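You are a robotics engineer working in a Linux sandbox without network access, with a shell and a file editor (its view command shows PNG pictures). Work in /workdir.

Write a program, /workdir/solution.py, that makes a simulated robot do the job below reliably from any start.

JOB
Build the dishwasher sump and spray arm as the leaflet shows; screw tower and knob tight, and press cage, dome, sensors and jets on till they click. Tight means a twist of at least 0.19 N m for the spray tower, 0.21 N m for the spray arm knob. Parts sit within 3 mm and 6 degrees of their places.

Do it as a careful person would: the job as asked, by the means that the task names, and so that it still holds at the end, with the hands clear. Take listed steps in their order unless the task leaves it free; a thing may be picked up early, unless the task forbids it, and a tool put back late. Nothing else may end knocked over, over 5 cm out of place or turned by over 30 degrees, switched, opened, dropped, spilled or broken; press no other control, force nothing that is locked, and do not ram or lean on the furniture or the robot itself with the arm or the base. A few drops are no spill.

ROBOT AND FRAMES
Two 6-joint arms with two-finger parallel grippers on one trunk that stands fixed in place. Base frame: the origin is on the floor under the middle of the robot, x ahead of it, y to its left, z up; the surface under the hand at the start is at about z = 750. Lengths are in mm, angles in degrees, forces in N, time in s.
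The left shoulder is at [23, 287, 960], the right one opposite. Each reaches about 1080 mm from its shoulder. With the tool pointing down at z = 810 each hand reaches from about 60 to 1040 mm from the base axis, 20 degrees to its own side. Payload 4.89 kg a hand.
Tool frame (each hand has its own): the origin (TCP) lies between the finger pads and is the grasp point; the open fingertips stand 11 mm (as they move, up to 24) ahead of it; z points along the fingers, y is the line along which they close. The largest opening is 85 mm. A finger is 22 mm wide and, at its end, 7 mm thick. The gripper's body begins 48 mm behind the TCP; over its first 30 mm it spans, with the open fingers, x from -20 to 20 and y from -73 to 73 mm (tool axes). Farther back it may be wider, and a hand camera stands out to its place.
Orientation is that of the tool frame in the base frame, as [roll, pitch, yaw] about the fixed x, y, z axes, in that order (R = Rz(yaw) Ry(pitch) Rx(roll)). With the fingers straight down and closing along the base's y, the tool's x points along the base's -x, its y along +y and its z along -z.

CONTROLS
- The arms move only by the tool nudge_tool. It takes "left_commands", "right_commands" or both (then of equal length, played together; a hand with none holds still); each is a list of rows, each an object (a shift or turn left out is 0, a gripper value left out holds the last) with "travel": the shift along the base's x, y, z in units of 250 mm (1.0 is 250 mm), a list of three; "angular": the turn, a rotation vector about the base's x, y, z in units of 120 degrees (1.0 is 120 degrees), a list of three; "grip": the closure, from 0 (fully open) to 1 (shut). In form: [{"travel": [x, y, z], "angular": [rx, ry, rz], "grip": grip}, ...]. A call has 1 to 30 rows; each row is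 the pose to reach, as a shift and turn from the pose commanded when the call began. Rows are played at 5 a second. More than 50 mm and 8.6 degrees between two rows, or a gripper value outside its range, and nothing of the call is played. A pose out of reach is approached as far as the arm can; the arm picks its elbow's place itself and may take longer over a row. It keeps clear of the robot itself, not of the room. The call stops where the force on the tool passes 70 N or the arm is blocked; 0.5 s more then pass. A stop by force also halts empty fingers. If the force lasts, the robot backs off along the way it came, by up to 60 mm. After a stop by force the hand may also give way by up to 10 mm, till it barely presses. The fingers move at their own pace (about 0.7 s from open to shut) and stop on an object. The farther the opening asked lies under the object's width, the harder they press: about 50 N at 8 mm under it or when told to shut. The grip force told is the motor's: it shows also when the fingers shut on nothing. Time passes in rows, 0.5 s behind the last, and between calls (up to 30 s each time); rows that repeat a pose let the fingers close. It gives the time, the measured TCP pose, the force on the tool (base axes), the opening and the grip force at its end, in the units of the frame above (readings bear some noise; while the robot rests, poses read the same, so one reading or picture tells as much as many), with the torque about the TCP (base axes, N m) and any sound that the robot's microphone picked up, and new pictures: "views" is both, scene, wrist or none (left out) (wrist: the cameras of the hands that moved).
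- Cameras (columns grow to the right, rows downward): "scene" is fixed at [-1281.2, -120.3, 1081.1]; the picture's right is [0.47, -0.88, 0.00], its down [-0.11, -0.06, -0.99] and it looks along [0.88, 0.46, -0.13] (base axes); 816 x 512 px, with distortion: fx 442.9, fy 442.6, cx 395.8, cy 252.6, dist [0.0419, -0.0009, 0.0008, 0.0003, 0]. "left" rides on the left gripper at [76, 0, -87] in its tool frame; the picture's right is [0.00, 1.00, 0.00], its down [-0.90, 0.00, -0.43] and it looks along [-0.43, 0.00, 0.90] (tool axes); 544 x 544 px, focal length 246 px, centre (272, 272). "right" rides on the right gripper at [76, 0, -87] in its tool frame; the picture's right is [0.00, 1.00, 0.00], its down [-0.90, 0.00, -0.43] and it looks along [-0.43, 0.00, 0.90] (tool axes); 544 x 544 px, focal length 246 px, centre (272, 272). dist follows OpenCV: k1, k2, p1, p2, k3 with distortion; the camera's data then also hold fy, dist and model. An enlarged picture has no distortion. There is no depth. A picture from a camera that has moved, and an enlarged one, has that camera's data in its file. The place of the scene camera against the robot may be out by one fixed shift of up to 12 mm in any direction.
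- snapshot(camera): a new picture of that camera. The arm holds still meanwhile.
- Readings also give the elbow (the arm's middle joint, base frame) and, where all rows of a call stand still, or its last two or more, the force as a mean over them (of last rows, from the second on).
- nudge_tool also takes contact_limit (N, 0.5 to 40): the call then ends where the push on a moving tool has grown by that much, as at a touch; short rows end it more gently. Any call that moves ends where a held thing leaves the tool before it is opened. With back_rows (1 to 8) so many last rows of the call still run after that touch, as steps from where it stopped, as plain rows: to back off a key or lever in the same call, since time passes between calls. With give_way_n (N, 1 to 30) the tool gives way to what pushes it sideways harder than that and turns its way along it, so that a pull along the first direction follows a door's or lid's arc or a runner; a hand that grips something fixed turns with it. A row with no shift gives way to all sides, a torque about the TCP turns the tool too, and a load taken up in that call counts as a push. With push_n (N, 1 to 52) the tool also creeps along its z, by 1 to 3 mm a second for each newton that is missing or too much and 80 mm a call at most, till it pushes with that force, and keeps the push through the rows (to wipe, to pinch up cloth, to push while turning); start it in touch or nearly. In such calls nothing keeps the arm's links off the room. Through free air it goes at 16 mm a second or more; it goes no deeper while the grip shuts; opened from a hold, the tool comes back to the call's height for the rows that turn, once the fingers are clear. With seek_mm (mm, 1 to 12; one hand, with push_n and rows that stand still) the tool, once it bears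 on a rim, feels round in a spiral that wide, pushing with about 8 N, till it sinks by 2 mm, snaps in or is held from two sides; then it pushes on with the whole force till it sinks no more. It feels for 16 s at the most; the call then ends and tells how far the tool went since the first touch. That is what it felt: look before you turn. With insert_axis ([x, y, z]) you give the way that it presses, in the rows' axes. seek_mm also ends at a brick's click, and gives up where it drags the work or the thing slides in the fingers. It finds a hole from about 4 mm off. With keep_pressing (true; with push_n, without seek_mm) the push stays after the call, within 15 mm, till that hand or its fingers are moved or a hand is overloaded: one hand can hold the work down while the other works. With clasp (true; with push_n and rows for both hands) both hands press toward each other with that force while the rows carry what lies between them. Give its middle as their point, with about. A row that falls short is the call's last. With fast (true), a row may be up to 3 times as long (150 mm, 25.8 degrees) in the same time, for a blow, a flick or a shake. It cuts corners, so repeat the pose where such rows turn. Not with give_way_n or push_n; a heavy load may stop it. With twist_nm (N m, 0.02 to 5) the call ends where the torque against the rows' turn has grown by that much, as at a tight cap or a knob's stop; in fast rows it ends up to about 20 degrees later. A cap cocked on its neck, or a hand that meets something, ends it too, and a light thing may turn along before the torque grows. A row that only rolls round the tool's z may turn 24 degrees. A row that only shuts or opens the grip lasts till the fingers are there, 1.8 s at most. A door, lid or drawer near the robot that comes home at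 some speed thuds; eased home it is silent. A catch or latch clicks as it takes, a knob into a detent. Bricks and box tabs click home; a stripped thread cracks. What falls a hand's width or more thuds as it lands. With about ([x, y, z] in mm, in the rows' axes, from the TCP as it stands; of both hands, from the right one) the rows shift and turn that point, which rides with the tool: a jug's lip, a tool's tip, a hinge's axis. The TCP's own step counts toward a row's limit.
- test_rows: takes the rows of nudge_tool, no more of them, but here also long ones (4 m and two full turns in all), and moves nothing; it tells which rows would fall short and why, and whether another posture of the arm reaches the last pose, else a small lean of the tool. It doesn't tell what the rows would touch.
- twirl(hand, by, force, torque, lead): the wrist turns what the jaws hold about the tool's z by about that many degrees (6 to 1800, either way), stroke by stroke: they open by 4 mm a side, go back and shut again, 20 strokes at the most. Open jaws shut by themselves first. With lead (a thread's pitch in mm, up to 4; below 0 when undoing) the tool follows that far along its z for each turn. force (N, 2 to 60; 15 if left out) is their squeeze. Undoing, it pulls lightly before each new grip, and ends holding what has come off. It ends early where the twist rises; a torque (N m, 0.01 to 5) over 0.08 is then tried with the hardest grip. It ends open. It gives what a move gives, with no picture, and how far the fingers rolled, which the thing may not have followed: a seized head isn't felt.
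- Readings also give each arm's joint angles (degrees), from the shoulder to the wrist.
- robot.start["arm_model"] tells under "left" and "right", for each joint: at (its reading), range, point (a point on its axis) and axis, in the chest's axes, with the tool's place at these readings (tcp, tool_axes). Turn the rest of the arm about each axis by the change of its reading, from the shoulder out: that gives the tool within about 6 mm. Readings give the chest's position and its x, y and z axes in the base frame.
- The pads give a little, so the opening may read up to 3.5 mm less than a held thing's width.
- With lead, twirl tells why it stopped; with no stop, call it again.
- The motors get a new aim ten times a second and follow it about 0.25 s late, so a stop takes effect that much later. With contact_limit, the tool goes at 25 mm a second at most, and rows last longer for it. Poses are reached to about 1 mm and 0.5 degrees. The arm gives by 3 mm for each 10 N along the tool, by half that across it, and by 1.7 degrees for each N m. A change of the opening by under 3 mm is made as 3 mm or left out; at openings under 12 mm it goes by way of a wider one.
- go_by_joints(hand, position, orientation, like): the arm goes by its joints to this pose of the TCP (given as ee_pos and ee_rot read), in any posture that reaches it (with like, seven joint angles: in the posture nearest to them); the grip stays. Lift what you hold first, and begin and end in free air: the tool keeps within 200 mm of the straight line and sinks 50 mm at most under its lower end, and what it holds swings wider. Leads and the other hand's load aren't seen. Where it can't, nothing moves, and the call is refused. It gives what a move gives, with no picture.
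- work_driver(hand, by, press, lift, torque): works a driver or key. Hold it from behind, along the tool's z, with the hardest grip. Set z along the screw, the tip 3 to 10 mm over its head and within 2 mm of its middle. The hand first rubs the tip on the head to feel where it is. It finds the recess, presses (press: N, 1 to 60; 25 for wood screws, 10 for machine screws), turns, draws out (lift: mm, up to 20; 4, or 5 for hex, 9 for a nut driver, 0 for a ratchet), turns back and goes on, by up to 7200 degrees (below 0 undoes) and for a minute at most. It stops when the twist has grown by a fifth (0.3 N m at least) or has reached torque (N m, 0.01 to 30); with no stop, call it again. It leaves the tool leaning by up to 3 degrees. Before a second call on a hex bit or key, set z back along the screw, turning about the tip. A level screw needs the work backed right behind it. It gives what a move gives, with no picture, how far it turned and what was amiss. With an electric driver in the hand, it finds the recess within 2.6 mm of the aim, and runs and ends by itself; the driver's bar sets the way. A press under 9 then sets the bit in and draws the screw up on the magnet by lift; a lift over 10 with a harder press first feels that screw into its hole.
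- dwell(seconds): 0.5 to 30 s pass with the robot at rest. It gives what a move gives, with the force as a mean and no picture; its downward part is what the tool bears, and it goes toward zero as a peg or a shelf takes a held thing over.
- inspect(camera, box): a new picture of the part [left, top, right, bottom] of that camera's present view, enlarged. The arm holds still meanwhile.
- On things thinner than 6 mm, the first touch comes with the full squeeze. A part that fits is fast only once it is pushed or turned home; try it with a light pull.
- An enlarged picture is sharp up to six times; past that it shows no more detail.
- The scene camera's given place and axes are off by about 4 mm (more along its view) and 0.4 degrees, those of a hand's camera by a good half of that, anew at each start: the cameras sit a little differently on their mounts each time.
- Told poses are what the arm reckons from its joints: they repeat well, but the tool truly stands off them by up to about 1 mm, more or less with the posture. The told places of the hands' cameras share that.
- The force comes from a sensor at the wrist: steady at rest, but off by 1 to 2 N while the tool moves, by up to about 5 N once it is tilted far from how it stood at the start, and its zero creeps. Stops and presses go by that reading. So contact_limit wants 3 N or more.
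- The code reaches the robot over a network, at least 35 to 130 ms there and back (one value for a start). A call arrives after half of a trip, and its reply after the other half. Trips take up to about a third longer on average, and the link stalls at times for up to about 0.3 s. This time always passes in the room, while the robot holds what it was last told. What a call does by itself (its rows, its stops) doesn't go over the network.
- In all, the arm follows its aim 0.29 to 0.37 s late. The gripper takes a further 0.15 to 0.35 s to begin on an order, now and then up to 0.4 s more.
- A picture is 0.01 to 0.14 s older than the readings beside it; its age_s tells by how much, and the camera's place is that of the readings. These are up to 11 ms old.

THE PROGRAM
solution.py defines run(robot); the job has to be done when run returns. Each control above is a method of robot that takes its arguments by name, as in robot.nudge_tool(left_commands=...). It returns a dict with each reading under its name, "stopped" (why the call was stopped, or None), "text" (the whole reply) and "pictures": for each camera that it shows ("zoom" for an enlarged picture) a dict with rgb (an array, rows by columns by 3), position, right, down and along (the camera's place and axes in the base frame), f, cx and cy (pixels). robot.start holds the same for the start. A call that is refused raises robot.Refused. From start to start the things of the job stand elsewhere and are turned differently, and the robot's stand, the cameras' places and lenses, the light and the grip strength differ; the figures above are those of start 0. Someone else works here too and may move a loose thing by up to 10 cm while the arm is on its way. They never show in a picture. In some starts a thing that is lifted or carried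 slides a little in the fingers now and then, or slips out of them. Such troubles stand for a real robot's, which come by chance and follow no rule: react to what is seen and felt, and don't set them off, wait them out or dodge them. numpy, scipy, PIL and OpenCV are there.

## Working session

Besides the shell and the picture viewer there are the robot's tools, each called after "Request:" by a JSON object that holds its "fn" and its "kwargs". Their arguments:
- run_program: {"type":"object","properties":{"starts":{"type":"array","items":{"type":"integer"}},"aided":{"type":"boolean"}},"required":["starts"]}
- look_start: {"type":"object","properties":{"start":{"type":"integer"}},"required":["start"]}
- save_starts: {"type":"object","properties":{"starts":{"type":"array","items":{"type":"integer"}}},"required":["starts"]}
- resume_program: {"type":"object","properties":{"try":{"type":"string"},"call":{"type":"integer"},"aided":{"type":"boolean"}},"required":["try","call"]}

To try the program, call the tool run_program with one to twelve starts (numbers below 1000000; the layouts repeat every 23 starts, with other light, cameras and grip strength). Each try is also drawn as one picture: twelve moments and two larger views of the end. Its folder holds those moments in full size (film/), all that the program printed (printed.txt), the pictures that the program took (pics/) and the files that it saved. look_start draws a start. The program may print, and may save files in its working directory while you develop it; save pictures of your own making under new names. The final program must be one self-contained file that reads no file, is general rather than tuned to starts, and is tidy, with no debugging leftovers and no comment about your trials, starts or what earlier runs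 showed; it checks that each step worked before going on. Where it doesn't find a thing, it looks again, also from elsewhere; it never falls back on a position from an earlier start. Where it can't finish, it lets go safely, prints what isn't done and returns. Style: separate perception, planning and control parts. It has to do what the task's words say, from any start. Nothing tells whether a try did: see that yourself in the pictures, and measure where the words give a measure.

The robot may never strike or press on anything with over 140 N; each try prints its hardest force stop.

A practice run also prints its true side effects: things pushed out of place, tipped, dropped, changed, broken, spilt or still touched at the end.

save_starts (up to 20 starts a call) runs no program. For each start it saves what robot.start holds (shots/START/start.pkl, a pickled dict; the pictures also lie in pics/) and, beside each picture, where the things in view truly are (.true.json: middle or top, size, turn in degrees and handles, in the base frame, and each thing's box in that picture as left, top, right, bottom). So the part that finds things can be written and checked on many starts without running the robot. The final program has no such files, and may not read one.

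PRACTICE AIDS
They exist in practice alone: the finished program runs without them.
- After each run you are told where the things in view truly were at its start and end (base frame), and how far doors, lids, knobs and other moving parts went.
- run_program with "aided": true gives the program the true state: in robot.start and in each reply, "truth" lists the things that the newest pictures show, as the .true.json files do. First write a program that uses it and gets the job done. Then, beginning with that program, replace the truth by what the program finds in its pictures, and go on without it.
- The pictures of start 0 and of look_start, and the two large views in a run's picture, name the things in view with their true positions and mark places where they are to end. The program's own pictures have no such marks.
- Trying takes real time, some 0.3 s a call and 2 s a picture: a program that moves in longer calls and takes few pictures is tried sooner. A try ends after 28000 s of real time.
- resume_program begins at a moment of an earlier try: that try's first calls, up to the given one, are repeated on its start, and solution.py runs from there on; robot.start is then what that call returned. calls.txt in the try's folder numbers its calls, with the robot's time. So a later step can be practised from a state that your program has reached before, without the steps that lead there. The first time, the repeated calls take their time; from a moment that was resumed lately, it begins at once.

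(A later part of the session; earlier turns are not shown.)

```bash
cd /workdir && wc -l src/*.py exp1.py solution.py
```

```text
  274 src/a_geometry.py
  127 src/b_models.py
  140 src/c_perception.py
   89 src/d_planning.py
   75 src/e_control.py
   87 exp1.py
  798 solution.py
 1590 total
```

```bash
cd /workdir && cat src/a_geometry.py src/b_models.py
```

```text
"""Builds the dishwasher sump and spray arm, step by step as the leaflet shows.

The file has five parts: geometry, models of the things, perception (hand cameras only),
planning (grips, viewpoints, clearance) and control, followed by the job itself.
Lengths are in mm, angles in degrees, forces in N; poses are 4 x 4 matrices.
"""
import itertools
import math
from dataclasses import dataclass

import cv2
import numpy as np
from scipy.spatial.transform import Rotation

# ======================================================================================
# Geometry
# ======================================================================================

X, Y, Z = np.eye(3)


def unit(vectors):
    vectors = np.asarray(vectors, float)
    return vectors / np.maximum(np.linalg.norm(vectors, axis=-1, keepdims=True), 1e-9)


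def shift(*offset):
    pose = np.eye(4)
    pose[:3, 3] = np.hstack(offset)
    return pose


def turn(vector, about=None):
    """Pose that turns by a rotation vector, about the origin or a given point."""
    pose = np.eye(4)
    pose[:3, :3] = cv2.Rodrigues(np.radians(np.asarray(vector, float)))[0]
    if about is not None:
        pose[:3, 3] = about - pose[:3, :3] @ about
    return pose


def inverse(pose):
    return np.linalg.inv(pose)


def carry(pose, points):
    return np.asarray(points, float) @ pose[:3, :3].T + pose[:3, 3]


def origin(pose):
    return pose[:3, 3].copy()


def rotation_vector(pose):
    return Rotation.from_matrix(pose[:3, :3]).as_rotvec(degrees=True)


def heading(pose):
    """Direction of a pose's x axis, seen from above."""
    return math.degrees(math.atan2(pose[1, 0], pose[0, 0]))


def tilt(pose):
    """Angle between a pose's z axis and the vertical."""
    return math.degrees(math.acos(np.clip(pose[2, 2], -1, 1)))


def wrap(angle, period=360):
    return (angle + period / 2) % period - period / 2


def swing(start, end):
    """Rotation vector of the shortest turn from one direction to another."""
    axis = np.cross(start, end)
    if np.linalg.norm(axis) < 1e-9:
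        axis = np.cross(start, X if abs(start[0]) < 0.9 else Y)
    return unit(axis) * math.degrees(math.acos(np.clip(np.dot(start, end), -1, 1)))


def level(pose):
    """The same pose with its z axis swung to the vertical."""
    return turn(swing(pose[:3, 2], Z), origin(pose)) @ pose


def ring(count, start=0.0):
    """Level unit vectors, evenly spread over a full turn."""
    angles = np.radians(start) + np.arange(count) * 2 * math.pi / count
    return np.stack([np.cos(angles), np.sin(angles), np.zeros(count)], axis=1)


def line(start, end, step):
    """Points along a line, the ends left out, and the line's direction at each."""
    count = max(1, round(np.linalg.norm(end - start) / step))
    points = start + (np.arange(count)[:, None] + 0.5) / count * (end - start)
    return points, np.tile(unit(end - start), (count, 1))


def circle(centre, radius, step):
    """Points of a level circle and its tangents."""
    spokes = ring(int(np.clip(2 * math.pi * radius / step, 12, 160)))
    return centre + radius * spokes, np.cross(Z, spokes)


def stacked(pairs):
    """Joins a list of (points, directions)."""
    return tuple(np.vstack(column) for column in zip(*pairs))


class Lathe:
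    """Solid of revolution about a vertical axis.

    The outline lists (radius, height) from the foot up. A bore (radius, from, to) is hollow.
    """

    def __init__(self, colour, outline, at=(0, 0), bore=None):
        self.colour, self.bore = colour, bore
        self.radii, self.heights = np.array(outline, float).T
        self.foot = np.array([*at, 0.0])
        self.centre = self.foot + Z * (self.heights[0] + self.heights[-1]) / 2
        self.reach = math.hypot(self.radii.max(), np.ptp(self.heights) / 2)

    def contains(self, points, skin):
        radius = np.hypot(points[..., 0] - self.foot[0], points[..., 1] - self.foot[1])
        height = points[..., 2]
        inside = (radius < np.interp(height, self.heights, self.radii) - skin) \
            & (height > self.heights[0] + skin) & (height < self.heights[-1] - skin)
        if self.bore:
            width, low, high = self.bore
            inside &= (radius > width + skin) | (height < low - skin) | (height > high + skin)
        return inside

    def edges(self, eye, step):
        """Creases, and the outline as seen from the eye: points and tangents."""
        corners = list(zip(self.radii, self.heights))
        rims = [corner for corner in corners if corner[0] > 0]
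        if self.bore:
            rims += [(self.bore[0], height) for height in self.bore[1:]]
        found = [circle(self.foot + Z * height, radius, step) for radius, height in rims]
        sight = eye - self.foot
        distance, bearing = math.hypot(*sight[:2]) + 1e-6, math.atan2(sight[1], sight[0])
        for (r0, z0), (r1, z1) in zip(corners, corners[1:]):
            if z1 - z0 < 2:
                continue
            cosine = (r0 + (r1 - r0) / (z1 - z0) * (sight[2] - z0)) / distance
            for side in (-1, 1) if abs(cosine) < 0.98 else ():
                angle = bearing + side * math.acos(cosine)
                spoke = np.array([math.cos(angle), math.sin(angle), 0])
                found.append(line(self.foot + r0 * spoke + z0 * Z, self.foot + r1 * spoke + z1 * Z, step))
        return stacked(found)

    def surface(self, step):
        """Points spread over the outside, and the normals there."""
        bore, low, high = self.bore or (0, math.inf, -math.inf)
        corners = [(bore if low <= self.heights[0] else 0, self.heights[0]),
                   *zip(self.radii, self.heights),
                   (bore if high >= self.heights[-1] else 0, self.heights[-1])]
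        found = []
        for start, end in zip(np.array(corners), np.array(corners[1:])):
            if np.linalg.norm(end - start) < 0.1:
                continue
            for (radius, height), (outward, upward) in zip(*line(start, end, step)):
                spokes = ring(max(3, round(2 * math.pi * radius / step)), 7 * height)
                found.append((self.foot + radius * spokes + height * Z, upward * spokes - outward * Z))
        return stacked(found)


class Prism:
    """Upright prism over a convex outline, with round holes (x, y, radius) through it."""

    def __init__(self, colour, outline, low, high, holes=()):
        self.colour, self.low, self.high, self.holes = colour, low, high, holes
        outline = cv2.convexHull(np.array(outline, np.float32), clockwise=False)[:, 0].astype(float)
        self.corners = np.column_stack([outline, np.zeros(len(outline))])
        self.sides = list(zip(self.corners, np.roll(self.corners, -1, axis=0)))
        self.normals = np.array([unit(np.cross(end - start, Z)) for start, end in self.sides])
        self.offsets = (self.normals * self.corners).sum(axis=1)
        self.centre = (self.corners.min(axis=0) + self.corners.max(axis=0) + Z * (low + high)) / 2
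        self.reach = np.linalg.norm(self.corners + Z * low - self.centre, axis=1).max()

    def covers(self, points, skin):
        inside = (points @ self.normals.T < self.offsets - skin).all(axis=-1)
        for x, y, radius in self.holes:
            inside &= np.hypot(points[..., 0] - x, points[..., 1] - y) > radius + skin
        return inside

    def contains(self, points, skin):
        return self.covers(points, skin) & (points[..., 2] > self.low + skin) & (points[..., 2] < self.high - skin)

    def edges(self, eye, step):
        found = []
        for height in (self.low, self.high):
            found += [line(start + Z * height, end + Z * height, step) for start, end in self.sides]
            found += [circle(np.array([x, y, height]), radius, step) for x, y, radius in self.holes]
        if len(self.corners) == 4:
            found += [line(corner + Z * self.low, corner + Z * self.high, step) for corner in self.corners]
        return stacked(found)

    def surface(self, step):
        low, high = self.corners.min(axis=0), self.corners.max(axis=0)
        xs, ys, zs = (line(a * X, b * X, step)[0][:, 0]
                      for a, b in zip((*low[:2], self.low), (*high[:2], self.high)))
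        face = np.array([(x, y, 0) for x in xs for y in ys])
        face = face[self.covers(face, 0)]
        found = [(face + Z * height, np.tile(Z * side, (len(face), 1)))
                 for height, side in ((self.low, -1), (self.high, 1))]
        for (start, end), normal in zip(self.sides, self.normals):
            for height in zs:
                points = line(start + Z * height, end + Z * height, step)[0]
                found.append((points, np.tile(normal, (len(points), 1))))
        return stacked(found)


def block(colour, xs, ys, zs):
    return Prism(colour, list(itertools.product(xs, ys)), *zs)


class Shape:
    """Solids that make up one rigid thing; its origin lies under the middle of its foot."""

    def __init__(self, *solids, step=2.0):
        self.solids, self.step = solids, step
        faces = [solid.surface(step) for solid in solids]
        points, normals = stacked(faces)
        colours = np.repeat([solid.colour for solid in solids], [len(face[0]) for face in faces])
        outer = ~self.contains(points + 0.3 * normals, 0)
        self.points, self.normals, self.colours = points[outer], normals[outer], colours[outer]
        self.height = self.points[:, 2].max()
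        self.radius = np.hypot(*self.points[:, :2].T).max()
        self.middle = Z * self.height / 2
        self.reach = np.linalg.norm(self.points - self.middle, axis=1).max()

    def contains(self, points, skin):
        return np.any([solid.contains(points, skin) for solid in self.solids], axis=0)

    def edges(self, eye):
        points, tangents = stacked([solid.edges(eye, self.step * 0.75) for solid in self.solids])
        outer = ~self.contains(points, 0.2)
        return points[outer], tangents[outer]

    def hides(self, points, eye):
        """Which of the points lie behind the shape, seen from the eye."""
        hidden = np.zeros(len(points), bool)
        rays = unit(eye - points)
        for solid in self.solids:
            offset = solid.centre - points
            along = (offset * rays).sum(axis=1)
            chord = solid.reach ** 2 - (offset ** 2).sum(axis=1) + along ** 2
            chord = np.sqrt(np.maximum(chord, 0))
            near, far = np.maximum(along - chord, 0.5), along + chord
            open_rays = np.nonzero((far > near) & ~hidden)[0]
            fractions = np.linspace(0, 1, int(np.clip(2 * solid.reach, 16, 48))) ** 1.6
            depths = near[open_rays, None] + (far - near)[open_rays, None] * fractions
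            probes = points[open_rays, None] + depths[..., None] * rays[open_rays, None]
            hidden[open_rays] = solid.contains(probes, 0.15).any(axis=1)
        return hidden


@dataclass(eq=False)
class Body:
    """A shape at a pose in the base frame."""
    shape: Shape
    pose: np.ndarray

    @property
    def middle(self):
        return carry(self.pose, self.shape.middle)

    @property
    def points(self):
        return carry(self.pose, self.shape.points)

    def hides(self, points, eye):
        local = inverse(self.pose)
        return self.shape.hides(carry(local, points), carry(local, eye))
from a_geometry import *  # DEV
# ======================================================================================
# Models of the things and of the hand
# ======================================================================================

WELL, BOSS, FLOAT_PIN, BALL_CUP = (0, -56), (0, 22), (-70, -22), (-68, 40)
HEAT_PORT, TURBIDITY_PORT = (72, -20), (68, 40)
NIPPLES = (-175, -95, 95, 175)

HOUSING = Shape(
    Lathe("grey", [(108, 30), (108, 42), (107.2, 43)], bore=(103.8, 35, 43)),
    Lathe("grey", [(27.5, 35), (27.5, 52.3), (26.8, 53)], WELL, (24.5, 35, 53)),
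    Lathe("grey", [(22, 35), (22, 56), (21, 57)], BOSS, (18.6, 49, 57)),
    Lathe("grey", [(3, 49), (3, 64.5), (1.6, 66)], BOSS),
    Lathe("grey", [(14.1, 35), (14.1, 47)], TURBIDITY_PORT, (10.9, 35, 47)),
    Lathe("grey", [(9.55, 35), (9.55, 47)], HEAT_PORT, (6.4, 35, 47)),
    Lathe("grey", [(16, 35), (16, 41), (13, 41), (13, 48), (12, 49)], BALL_CUP, (10, 43, 49)),
    Lathe("grey", [(18.5, 35), (18.5, 39), (15.5, 39), (15.5, 45), (14.7, 46)], FLOAT_PIN),
    Lathe("grey", [(4, 46), (4, 66.6), (2.6, 68)], FLOAT_PIN),
    step=3.0)

FLOAT = Shape(Lathe("yellow", [(13, 0), (13, 19), (12, 20)], bore=(4.5, 0, 20)))
BALL = Shape(Lathe("red", [(9.5 * math.sin(a), 9.5 - 9.5 * math.cos(a)) for a in np.linspace(0, math.pi, 9)]))
DOME = Shape(Lathe("green", [(18.5, 0), (18.5, 31.5), (16.7, 34), (0, 35)], bore=(16, 0, 31)))
CAGE = Shape(Lathe("white", [(16, 0), (16, 24), (15.2, 25)], bore=(13.4, 0, 22)))
HEAT_SENSOR = Shape(
    Lathe("brass", [(5.2, 0), (6, 0.8), (6, 8)]),
    Lathe("brown", [(9, 8), (9, 23), (8, 24)]),
    *(block("steel", (x - 0.4, x + 0.4), (-2.3, 2.3), (24, 31)) for x in (-3, 3)),
    step=1.5)
TURBIDITY_SENSOR = Shape(
    Lathe("brass", [(9.7, 0), (10.5, 0.8), (10.5, 9)]),
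    Lathe("black", [(14, 9), (14, 23), (13, 24)]),
    block("white", (-7, 7), (-4.5, 4.5), (24, 31)))
SCREEN = Shape(
    Prism("mesh", np.vstack([42 * ring(40) - 37 * Y, 37.5 * ring(40) + 41 * Y])[:, :2], 0, 1.5,
          holes=((0, -37, 28), (0, 41, 22.6))),
    block("black", (-20, 20), (-1, 5), (1.5, 14)),
    step=3.0)
DIVERTER = Shape(
    Prism("cream", 18 * ring(36)[:, :2], 0, 3, holes=((12, 0, 4), (0, 0, 3.5))),
    Lathe("cream", [(7, 3), (7, 20), (6, 21)], bore=(3.5, 3, 21)))
TOWER = Shape(
    Lathe("black", [(27.5, 0), (27.5, 17), (26.7, 18), (19, 18), (19, 21.5), (15, 25), (15, 43), (14, 44),
                    (8, 44), (8, 77.3), (6.3, 79)], bore=(22.5, 0, 12)),
    step=2.5)
FINE_FILTER = Shape(Lathe("mesh", [(24, 0), (24, 34)], bore=(21.3, 2, 34)), step=2.5)
COARSE_FILTER = Shape(
    Lathe("teal", [(19.3, 0), (20.5, 1.2), (20.5, 30), (27, 30), (27, 34), (26.2, 35)]),
    block("teal", (-20, 20), (-4, 4), (35, 49)),
    step=2.5)
BEARING_RING = Shape(Lathe("gold", [(15, 0), (15, 7.4), (14.4, 8)], bore=(8.7, 0, 8)), step=1.5)
SPRAY_ARM = Shape(
    Lathe("grey", [(22, 0), (22, 17), (21, 18)], bore=(8.6, 0, 18)),
    *(Prism("grey", [(side * x, half * y) for x, y in ((14, 19), (70, 19), (196, 13), (206, 9), (210, 2))
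                     for half in (-1, 1)], 3, 14) for side in (-1, 1)),
    *(Lathe("grey", [(4.5, 14), (4.5, 19.8), (3.3, 21)], (x, 0), (2, 20.9, 21)) for x in NIPPLES),
    step=2.5)
KNOB = Shape(Lathe("white", [(16, 0), (16, 14.7), (14.7, 16)], bore=(8.2, 0, 11)))
ORANGE_JET, BLUE_JET = (Shape(Lathe(colour, [(8.5, 0), (8.5, 11.5), (4.5, 15)], bore=(4.7, 0, 9)), step=1.5)
                        for colour in ("orange", "blue"))

TRAY_SIZE, TRAY_FLOOR, TRAY_RIM = np.array([250.0, 238.0]), 8.0, 13.0
TRAY = Shape(
    block("wood", (-122, 122), (-116, 116), (0, TRAY_FLOOR)),
    *(block("wood", (side * 122, side * 125), (-119, 119), (0, TRAY_RIM)) for side in (-1, 1)),
    *(block("wood", (-122, 122), (side * 116, side * 119), (0, TRAY_RIM)) for side in (-1, 1)),
    step=4.0)
BALL_HOLDER = Shape(Lathe("wood", [(12.5, 0), (12.5, 4)], bore=(10, 0, 4)))
SENSOR_HOLDER = Shape(Lathe("wood", [(10, 0), (10, 6)], bore=(7, 0, 6)))


@dataclass(frozen=True, eq=False)
class Kind:
    """A kind of part: how it is held and how it is fitted."""
    name: str
    shape: Shape
    fit: str                    # "loose", "click" or "screw"
    width: float                # between the pads
    tips: tuple                 # heights of the fingertips over the part's foot, the best first
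    entry: float                # how far it goes down from the first touch of its guide
    period: float = 0           # the turn after which it looks the same; 0 if it is round
    closing: float = None       # the direction that the fingers must close along, if there is one
    hold_at: tuple = (0, 0)


KINDS = {kind.name: kind for kind in (
    Kind("float", FLOAT, "loose", 26, (5, 8, 11), 22),
    Kind("ball", BALL, "loose", 19, (3.5, 5, 6.5), 6),
    Kind("dome", DOME, "click", 37, (12, 17, 22), 29),
    Kind("cage", CAGE, "click", 32, (7, 11, 15), 21),
    Kind("heat sensor", HEAT_SENSOR, "click", 18, (10.5, 13), 8, period=180),
    Kind("turbidity sensor", TURBIDITY_SENSOR, "click", 28, (11.5, 15), 9, period=180),
    Kind("screen", SCREEN, "loose", 40, (3.5, 6), 22, period=360, closing=0, hold_at=(0, 2)),
    Kind("diverter disc", DIVERTER, "loose", 14, (10, 13), 17, period=360),
    Kind("tower", TOWER, "screw", 30, (27, 31), 25),
    Kind("fine filter", FINE_FILTER, "loose", 48, (20, 23), 18),
    Kind("coarse filter", COARSE_FILTER, "loose", 8, (37, 40), 30, period=180, closing=90),
    Kind("bearing ring", BEARING_RING, "loose", 30, (1.5, 3), 35),
    Kind("spray arm", SPRAY_ARM, "loose", 44, (3, 6), 27, period=180, closing=90),
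    Kind("knob", KNOB, "screw", 32, (3, 6.5), 9),
    Kind("orange jet", ORANGE_JET, "click", 17, (2, 4, 6), 7),
    Kind("blue jet", BLUE_JET, "click", 17, (2, 4, 6), 7))}

FULL_OPENING = 85.0
FINGERS_DOWN = turn(Y * 180)


def fingertip(opening):
    """How far the fingertips stand ahead of the tool's origin."""
    return math.sqrt(57.15 ** 2 - (opening / 2 - 5.4) ** 2) - 32.4


def hand_boxes(opening):
    """The hand as boxes in the tool frame: rows of (x, y, z) ranges. The first two are the pads."""
    gap, tip = opening / 2, fingertip(opening)
    finger = [((-11, 11), (gap, gap + 7), (tip - 37, tip)),
              ((-11, 11), (gap + 7, gap + 14), (tip - 45, tip - 6)),
              ((-19, 19), (gap, min(gap + 40, 76)), (-48, tip - 42))]
    boxes = [(xs, sorted(side * y for y in ys), zs) for xs, ys, zs in finger for side in (-1, 1)]
    boxes += [((-20, 20), (-75, 75), (-98, -48)), ((-38, 38), (-38, 38), (-240, -98)),
              ((-55, -37), (-18, 18), (-122, -82)), ((37, 98), (-15, 15), (-125, -80))]
    return np.array(boxes, float)


def hand_corners(opening):
    return np.array([list(itertools.product(*box)) for box in hand_boxes(opening)])
```

```bash
cd /workdir && cat src/c_perception.py src/d_planning.py src/e_control.py
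```

```text
from b_models import *  # DEV
# ======================================================================================
# Perception
# ======================================================================================


class Camera:
    """A hand's camera. Its mount (pose in the tool frame) is refined from pictures."""

    def __init__(self, picture, tool):
        told = np.eye(4)
        told[:3] = np.column_stack([picture[key] for key in ("right", "down", "along", "position")])
        told[:3, :3] = Rotation.from_matrix(told[:3, :3]).as_matrix()
        self.mount = inverse(tool) @ told
        self.focal = picture["f"]
        self.size = picture["rgb"].shape[0]


class View:
    """A picture of a hand's camera, with the pose and the opening of the hand at that moment."""

    def __init__(self, picture, camera, tool, opening):
        self.camera, self.tool, self.opening = camera, tool, opening
        self.rgb = picture["rgb"]
        self.focal, self.centre = picture["f"], np.array([picture["cx"], picture["cy"]]) - 0.5
        blur = max(0.8, 0.25 * self.focal / camera.focal)
        self.smooth = cv2.GaussianBlur(self.rgb.astype(np.float32) / 255, (0, 0), blur)
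        self.lab = cv2.cvtColor(self.smooth, cv2.COLOR_RGB2Lab) * np.float32([1, 1.3, 1.3])
        self.clear = np.ones(self.rgb.shape[:2], np.uint8)
        for corners in hand_corners(opening)[:7]:
            outline = cv2.convexHull(self.project(carry(tool, corners)).round().astype(np.int32))
            cv2.fillConvexPoly(self.clear, outline, 0)
        margin = 2 * round(3 * self.focal / camera.focal) + 1
        self.clear = cv2.erode(self.clear, np.ones((margin, margin), np.uint8))

    @property
    def pose(self):
        return self.tool @ self.camera.mount

    @property
    def eye(self):
        return origin(self.pose)

    def depth(self, points):
        return (points - self.eye) @ self.pose[:3, 2]

    def project(self, points):
        local = carry(inverse(self.pose), points)
        return self.centre + self.focal * local[..., :2] / np.maximum(local[..., 2:], 1)

    def rays(self, pixels):
        slopes = (np.asarray(pixels, float) - self.centre) / self.focal
        return np.concatenate([slopes, np.ones_like(slopes[..., :1])], axis=-1) @ self.pose[:3, :3].T

    def on_level(self, pixels, height):
        """Where the rays through pixels meet a level plane."""
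        rays = self.rays(pixels)
        return self.eye + rays * (height - self.eye[2]) / np.minimum(rays[..., 2:], -1e-3)

    def shows(self, points, screens=()):
        """Which points are in the picture, and behind neither the hand nor one of the given bodies."""
        pixels = self.project(points)
        shown = ((pixels > 3) & (pixels < np.array(self.rgb.shape[1::-1]) - 4)).all(axis=-1)
        shown[shown] = self.clear[tuple(pixels[shown].round().astype(int).T[::-1])] > 0
        for body in screens:
            shown[shown] = ~body.hides(points[shown], self.eye)
        return shown


def sample(image, pixels):
    grid = np.asarray(pixels, np.float32)
    flat = grid.reshape(-1, grid.shape[-2], 2)
    values = cv2.remap(image, flat[..., 0], flat[..., 1], cv2.INTER_LINEAR, borderMode=cv2.BORDER_REPLICATE)
    return values.reshape(grid.shape[:-1] + image.shape[2:])


def visible_edges(body, view, others):
    """The body's edges that the view shows, in the body's frame."""
    points, tangents = body.shape.edges(carry(inverse(body.pose), view.eye))
    shown = view.shows(carry(body.pose, points), [body, *others])
    return points[shown], tangents[shown]


def match_edges(view, points, tangents, reach):
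    """Seeks an edge of the picture within `reach` mm across each model edge.

    Gives the directions of search (base frame), how far along them the edge lies, and its contrast.
    """
    across = unit(np.cross(tangents, points - view.eye))
    pixel = float(np.median(view.depth(points))) / view.focal
    step = max(0.5 * pixel, reach / 24)
    count = math.ceil(max(reach, 1.5 * pixel) / step) + 2
    offsets = np.arange(-count, count + 1) * step
    start = view.project(points)
    pace = view.project(points + across) - start
    profile = sample(view.lab, start[:, None] + offsets[None, :, None] * pace[:, None])
    contrast = np.linalg.norm(profile[:, 2:] - profile[:, :-2], axis=-1) * max(pixel, 0.2, step) / step
    before, middle, after = contrast[:, :-2], contrast[:, 1:-1], contrast[:, 2:]
    nearness = np.exp(-(offsets[2:-2] / offsets[-3]) ** 2)
    merit = np.where((middle >= before) & (middle >= after), np.sqrt(middle) * nearness, 0)
    best = np.arange(len(points)), merit.argmax(axis=1)
    bend = np.minimum(before[best] - 2 * middle[best] + after[best], -1e-6)
    distance = offsets[2:-2][best[1]] + step * np.clip(0.5 * (before[best] - after[best]) / bend, -0.5, 0.5)
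    return across, distance, np.where(merit[best] > 0, middle[best], 0)


def align(body, views, freedom, reaches, others=(), axes=np.eye(3), camera=None):
    """Moves the body till its edges lie on those of the pictures.

    `freedom` tells how far the pose may be off, along and about `axes` (0 holds it);
    `reaches` are the shrinking widths of the search. A given camera's mount is fitted too.
    """
    spread = np.hstack([freedom, (3, 3, 3, 0.4, 0.4, 0.4) if camera else np.zeros(6)])
    moved = np.zeros(12)
    for round_, reach in enumerate(reaches):
        if round_ % 3 == 0:
            edges = [visible_edges(body, view, others) for view in views]
        slopes, gaps, weights = [np.zeros((0, 12))], [np.zeros(0)], [np.zeros(0)]
        for view, (points, tangents) in zip(views, edges):
            if len(points) < 5:
                continue
            points = carry(body.pose, points)
            across, distance, contrast = match_edges(view, points, tangents @ body.pose[:3, :3].T, reach)
            mount = view.tool[:3, :3]
            slopes.append(np.hstack([
                across @ axes, np.radians(np.cross(points - body.middle, across)) @ axes,
                -across @ mount, -np.radians(np.cross(points - view.eye, across)) @ mount]))
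            gaps.append(distance)
            weights.append(np.clip(contrast / 6 - 0.15, 0, 1))
        slopes, gaps, weights = np.vstack(slopes) * spread, np.hstack(gaps), np.hstack(weights)
        step = np.zeros(12)
        for _ in range(4):
            trust = weights / (1 + ((gaps - slopes @ step) / max(0.15, reach / 4)) ** 2) / max(0.5, reach) ** 2
            step = np.linalg.solve(slopes.T @ (slopes * trust[:, None]) + np.eye(12),
                                   slopes.T @ (trust * gaps) - moved)
        moved += step
        step *= spread
        body.pose = shift(axes @ step[:3]) @ turn(axes @ step[3:6], body.middle) @ body.pose
        if camera:
            camera.mount = shift(step[6:9]) @ turn(step[9:], origin(camera.mount)) @ camera.mount
from c_perception import *  # DEV
# ======================================================================================
# Planning
# ======================================================================================


def tool_pose(position, yaw, lean=0.0):
    """Tool pose with the fingers down, then leant forward (away from the camera) and turned by yaw."""
    return shift(position) @ turn(Z * yaw) @ turn(-Y * lean) @ FINGERS_DOWN


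class Linkage:
    """Kinematics of one arm, from the model that the robot gives."""

    def __init__(self, model, chest):
        real = [index for index, axis in enumerate(model["axis"]) if any(axis)]
        self.at, self.range = np.array(model["at"])[real], np.array(model["range"])[real]
        self.points = carry(chest, np.array(model["point"])[real])
        self.axes = unit(np.array(model["axis"])[real] @ chest[:3, :3].T)
        self.tool = shift(model["tcp"])
        self.tool[:3, :3] = Rotation.from_matrix(np.array(model["tool_axes"]).T).as_matrix()
        self.tool = chest @ self.tool
        self.offset = (origin(self.tool) - self.points[0]) @ self.axes[1] * np.sign(
            self.axes[1] @ np.cross(Z, origin(self.tool) - self.points[0]))

    def bearing(self, position):
        """Direction of the arm's plane when the tool hangs at a position."""
        x, y, _ = position - self.points[0]
        return math.degrees(math.atan2(y, x) - math.asin(np.clip(self.offset / math.hypot(x, y), -1, 1)))

    def split(self, tool):
        """A tool's turn as its swing away from straight down and its yaw, within the wrist's range."""
        lean = swing(-Z, tool[:3, 2])
        yaw = heading(turn(-lean) @ tool @ FINGERS_DOWN)
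        bearing = self.bearing(origin(tool))
        return lean, bearing + wrap(yaw - bearing)

    def between(self, start, end, step, angle_step):
        """Poses along a straight way from one pose to another that the wrist can follow."""
        (lean0, yaw0), (lean1, yaw1) = self.split(start), self.split(end)
        way = origin(end) - origin(start)
        count = math.ceil(max(np.linalg.norm(way) / step,
                              (np.linalg.norm(lean1 - lean0) + abs(yaw1 - yaw0)) / angle_step, 1))
        return [shift(origin(start) + t * way) @ turn(lean0 + t * (lean1 - lean0))
                @ turn(Z * (yaw0 + t * (yaw1 - yaw0))) @ FINGERS_DOWN for t in np.arange(1, count + 1) / count]

    def forward(self, joints):
        pose, points, axes = np.eye(4), [], []
        for point, axis, angle in zip(self.points, self.axes, joints - self.at):
            points.append(carry(pose, point))
            axes.append(pose[:3, :3] @ axis)
            pose = pose @ turn(axis * angle, point)
        return pose @ self.tool, np.array(points), np.array(axes)

    def reach(self, tool):
        """The places of the joints with the tool at a pose; None if that is not within easy reach."""
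        joints = self.at.copy()
        swivel = self.bearing(origin(tool)) - self.bearing(origin(self.tool))
        joints[0] += swivel * self.axes[0][2]
        joints[5] += (self.split(tool)[1] - self.split(self.tool)[1] - swivel) * self.axes[5][2]
        for _ in range(40):
            pose, points, axes = self.forward(joints)
            miss = np.hstack([origin(tool) - origin(pose), 4 * rotation_vector(tool @ inverse(pose))])
            if np.linalg.norm(miss) < 1:
                within = (joints > self.range[:, 0] + 12) & (joints < self.range[:, 1] - 12)
                return points if within.all() and 20 < abs(joints[4]) < 160 else None
            slopes = np.hstack([np.radians(np.cross(axes, origin(pose) - points)), 4 * axes]).T
            step = np.linalg.solve(slopes.T @ slopes + 0.05 * np.eye(6), slopes.T @ miss)
            joints += step / max(1, np.abs(step).max() / 15)
            joints[2] = max(joints[2], 5)
        return None


def hand_clearance(tool, opening, points):
    """Least distance from the hand to any of the points."""
    if not len(points):
        return math.inf
    boxes = hand_boxes(opening)
    local = carry(inverse(tool), points)[:, None]
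    outside = np.maximum(np.maximum(boxes[..., 0] - local, local - boxes[..., 1]), 0)
    return math.sqrt((outside ** 2).sum(axis=-1).min())


def upright_grip(kind, yaw, lean, tips):
    """Tool pose in a part's frame that holds it with the pads' lowest corner at a height."""
    inset = 11 - 5 * min(1, abs(lean) / 30)
    crossing = np.array([math.copysign(11 - inset, lean), 0, fingertip(kind.width)])
    height = tips + inset * abs(math.sin(math.radians(lean)))
    return tool_pose((*kind.hold_at, height), yaw, lean) @ shift(-crossing)
from d_planning import *  # DEV
# ======================================================================================
# Control
# ======================================================================================


def told_pose(reply, side):
    pose = shift(reply[side + "_ee_pos"])
    pose[:3, :3] = Rotation.from_euler("xyz", reply[side + "_ee_rot"], degrees=True).as_matrix()
    return pose


class Hand:
    """One arm with its gripper and camera."""

    def __init__(self, robot, side):
        self.robot, self.side = robot, side
        self.read(robot.start)
        self.aim = self.pose
        chest = shift(robot.start["chest position"])
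        chest[:3, :3] = np.array(robot.start["chest axes"]).T
        self.linkage = Linkage(robot.start["arm_model"][side], chest)
        self.camera = Camera(robot.start["pictures"][side], self.pose)

    def read(self, reply):
        self.pose = told_pose(reply, self.side)
        self.opening = reply[self.side + "_grip_width"]
        self.squeeze = reply[self.side + "_finger_force"]
        self.force = np.array(reply.get(self.side + "_mean force", reply[self.side + "_wrist_force"]))
        self.torque = np.array(reply[self.side + "_torque"])

    def play(self, poses, opening=None, **options):
        """Goes through poses in one call."""
        rows = [{"travel": ((origin(pose) - origin(self.aim)) / 250).tolist(),
                 "angular": (rotation_vector(pose @ inverse(self.aim)) / 120).tolist()} for pose in poses]
        if opening is not None:
            for row in rows:
                row["grip"] = float(np.clip(1 - opening / FULL_OPENING, 0, 1))
        reply = self.robot.nudge_tool(**{self.side + "_commands": rows}, **options)
        self.read(reply)
        self.aim = self.pose if reply["stopped"] or "push_n" in options else poses[-1]
        return reply

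    def move(self, target, step=45, rest=1, **options):
        """Goes to a pose in a straight line, and rests there for some rows."""
        poses = self.linkage.between(self.aim, target, step, 8) + [target] * rest
        for first in range(0, len(poses), 20):
            reply = self.play(poses[first:first + 20], **options)
            if reply["stopped"]:
                break
        return reply

    def settle(self, target, tolerance=0.3):
        """Trims the aim till the tool is measured at a nearby pose, seen from above."""
        for _ in range(5):
            miss = (origin(target) - origin(self.pose)) * (1, 1, 0)
            if np.linalg.norm(miss) < tolerance:
                break
            self.play([shift(0.8 * miss) @ self.aim] * 2)

    def set_opening(self, opening):
        return self.play([self.aim], opening)

    def look(self, point=None, radius=None):
        """A view of the whole field, or an enlarged one of a ball around a point."""
        if point is None:
            picture = self.robot.snapshot(camera=self.side)["pictures"][self.side]
        else:
            size, local = self.camera.size, carry(inverse(self.pose @ self.camera.mount), point)
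            stretch = np.linalg.norm(local) / local[2] ** 2
            half = int(np.clip(self.camera.focal * radius * stretch, size / 12, size / 2))
            middle = np.clip(size / 2 + self.camera.focal * local[:2] / local[2], half, size - half).astype(int)
            box = [*(middle - half).tolist(), *(middle + half).tolist()]
            picture = self.robot.inspect(camera=self.side, box=box)["pictures"]["zoom"]
        return View(picture, self.camera, self.pose, self.opening)
```

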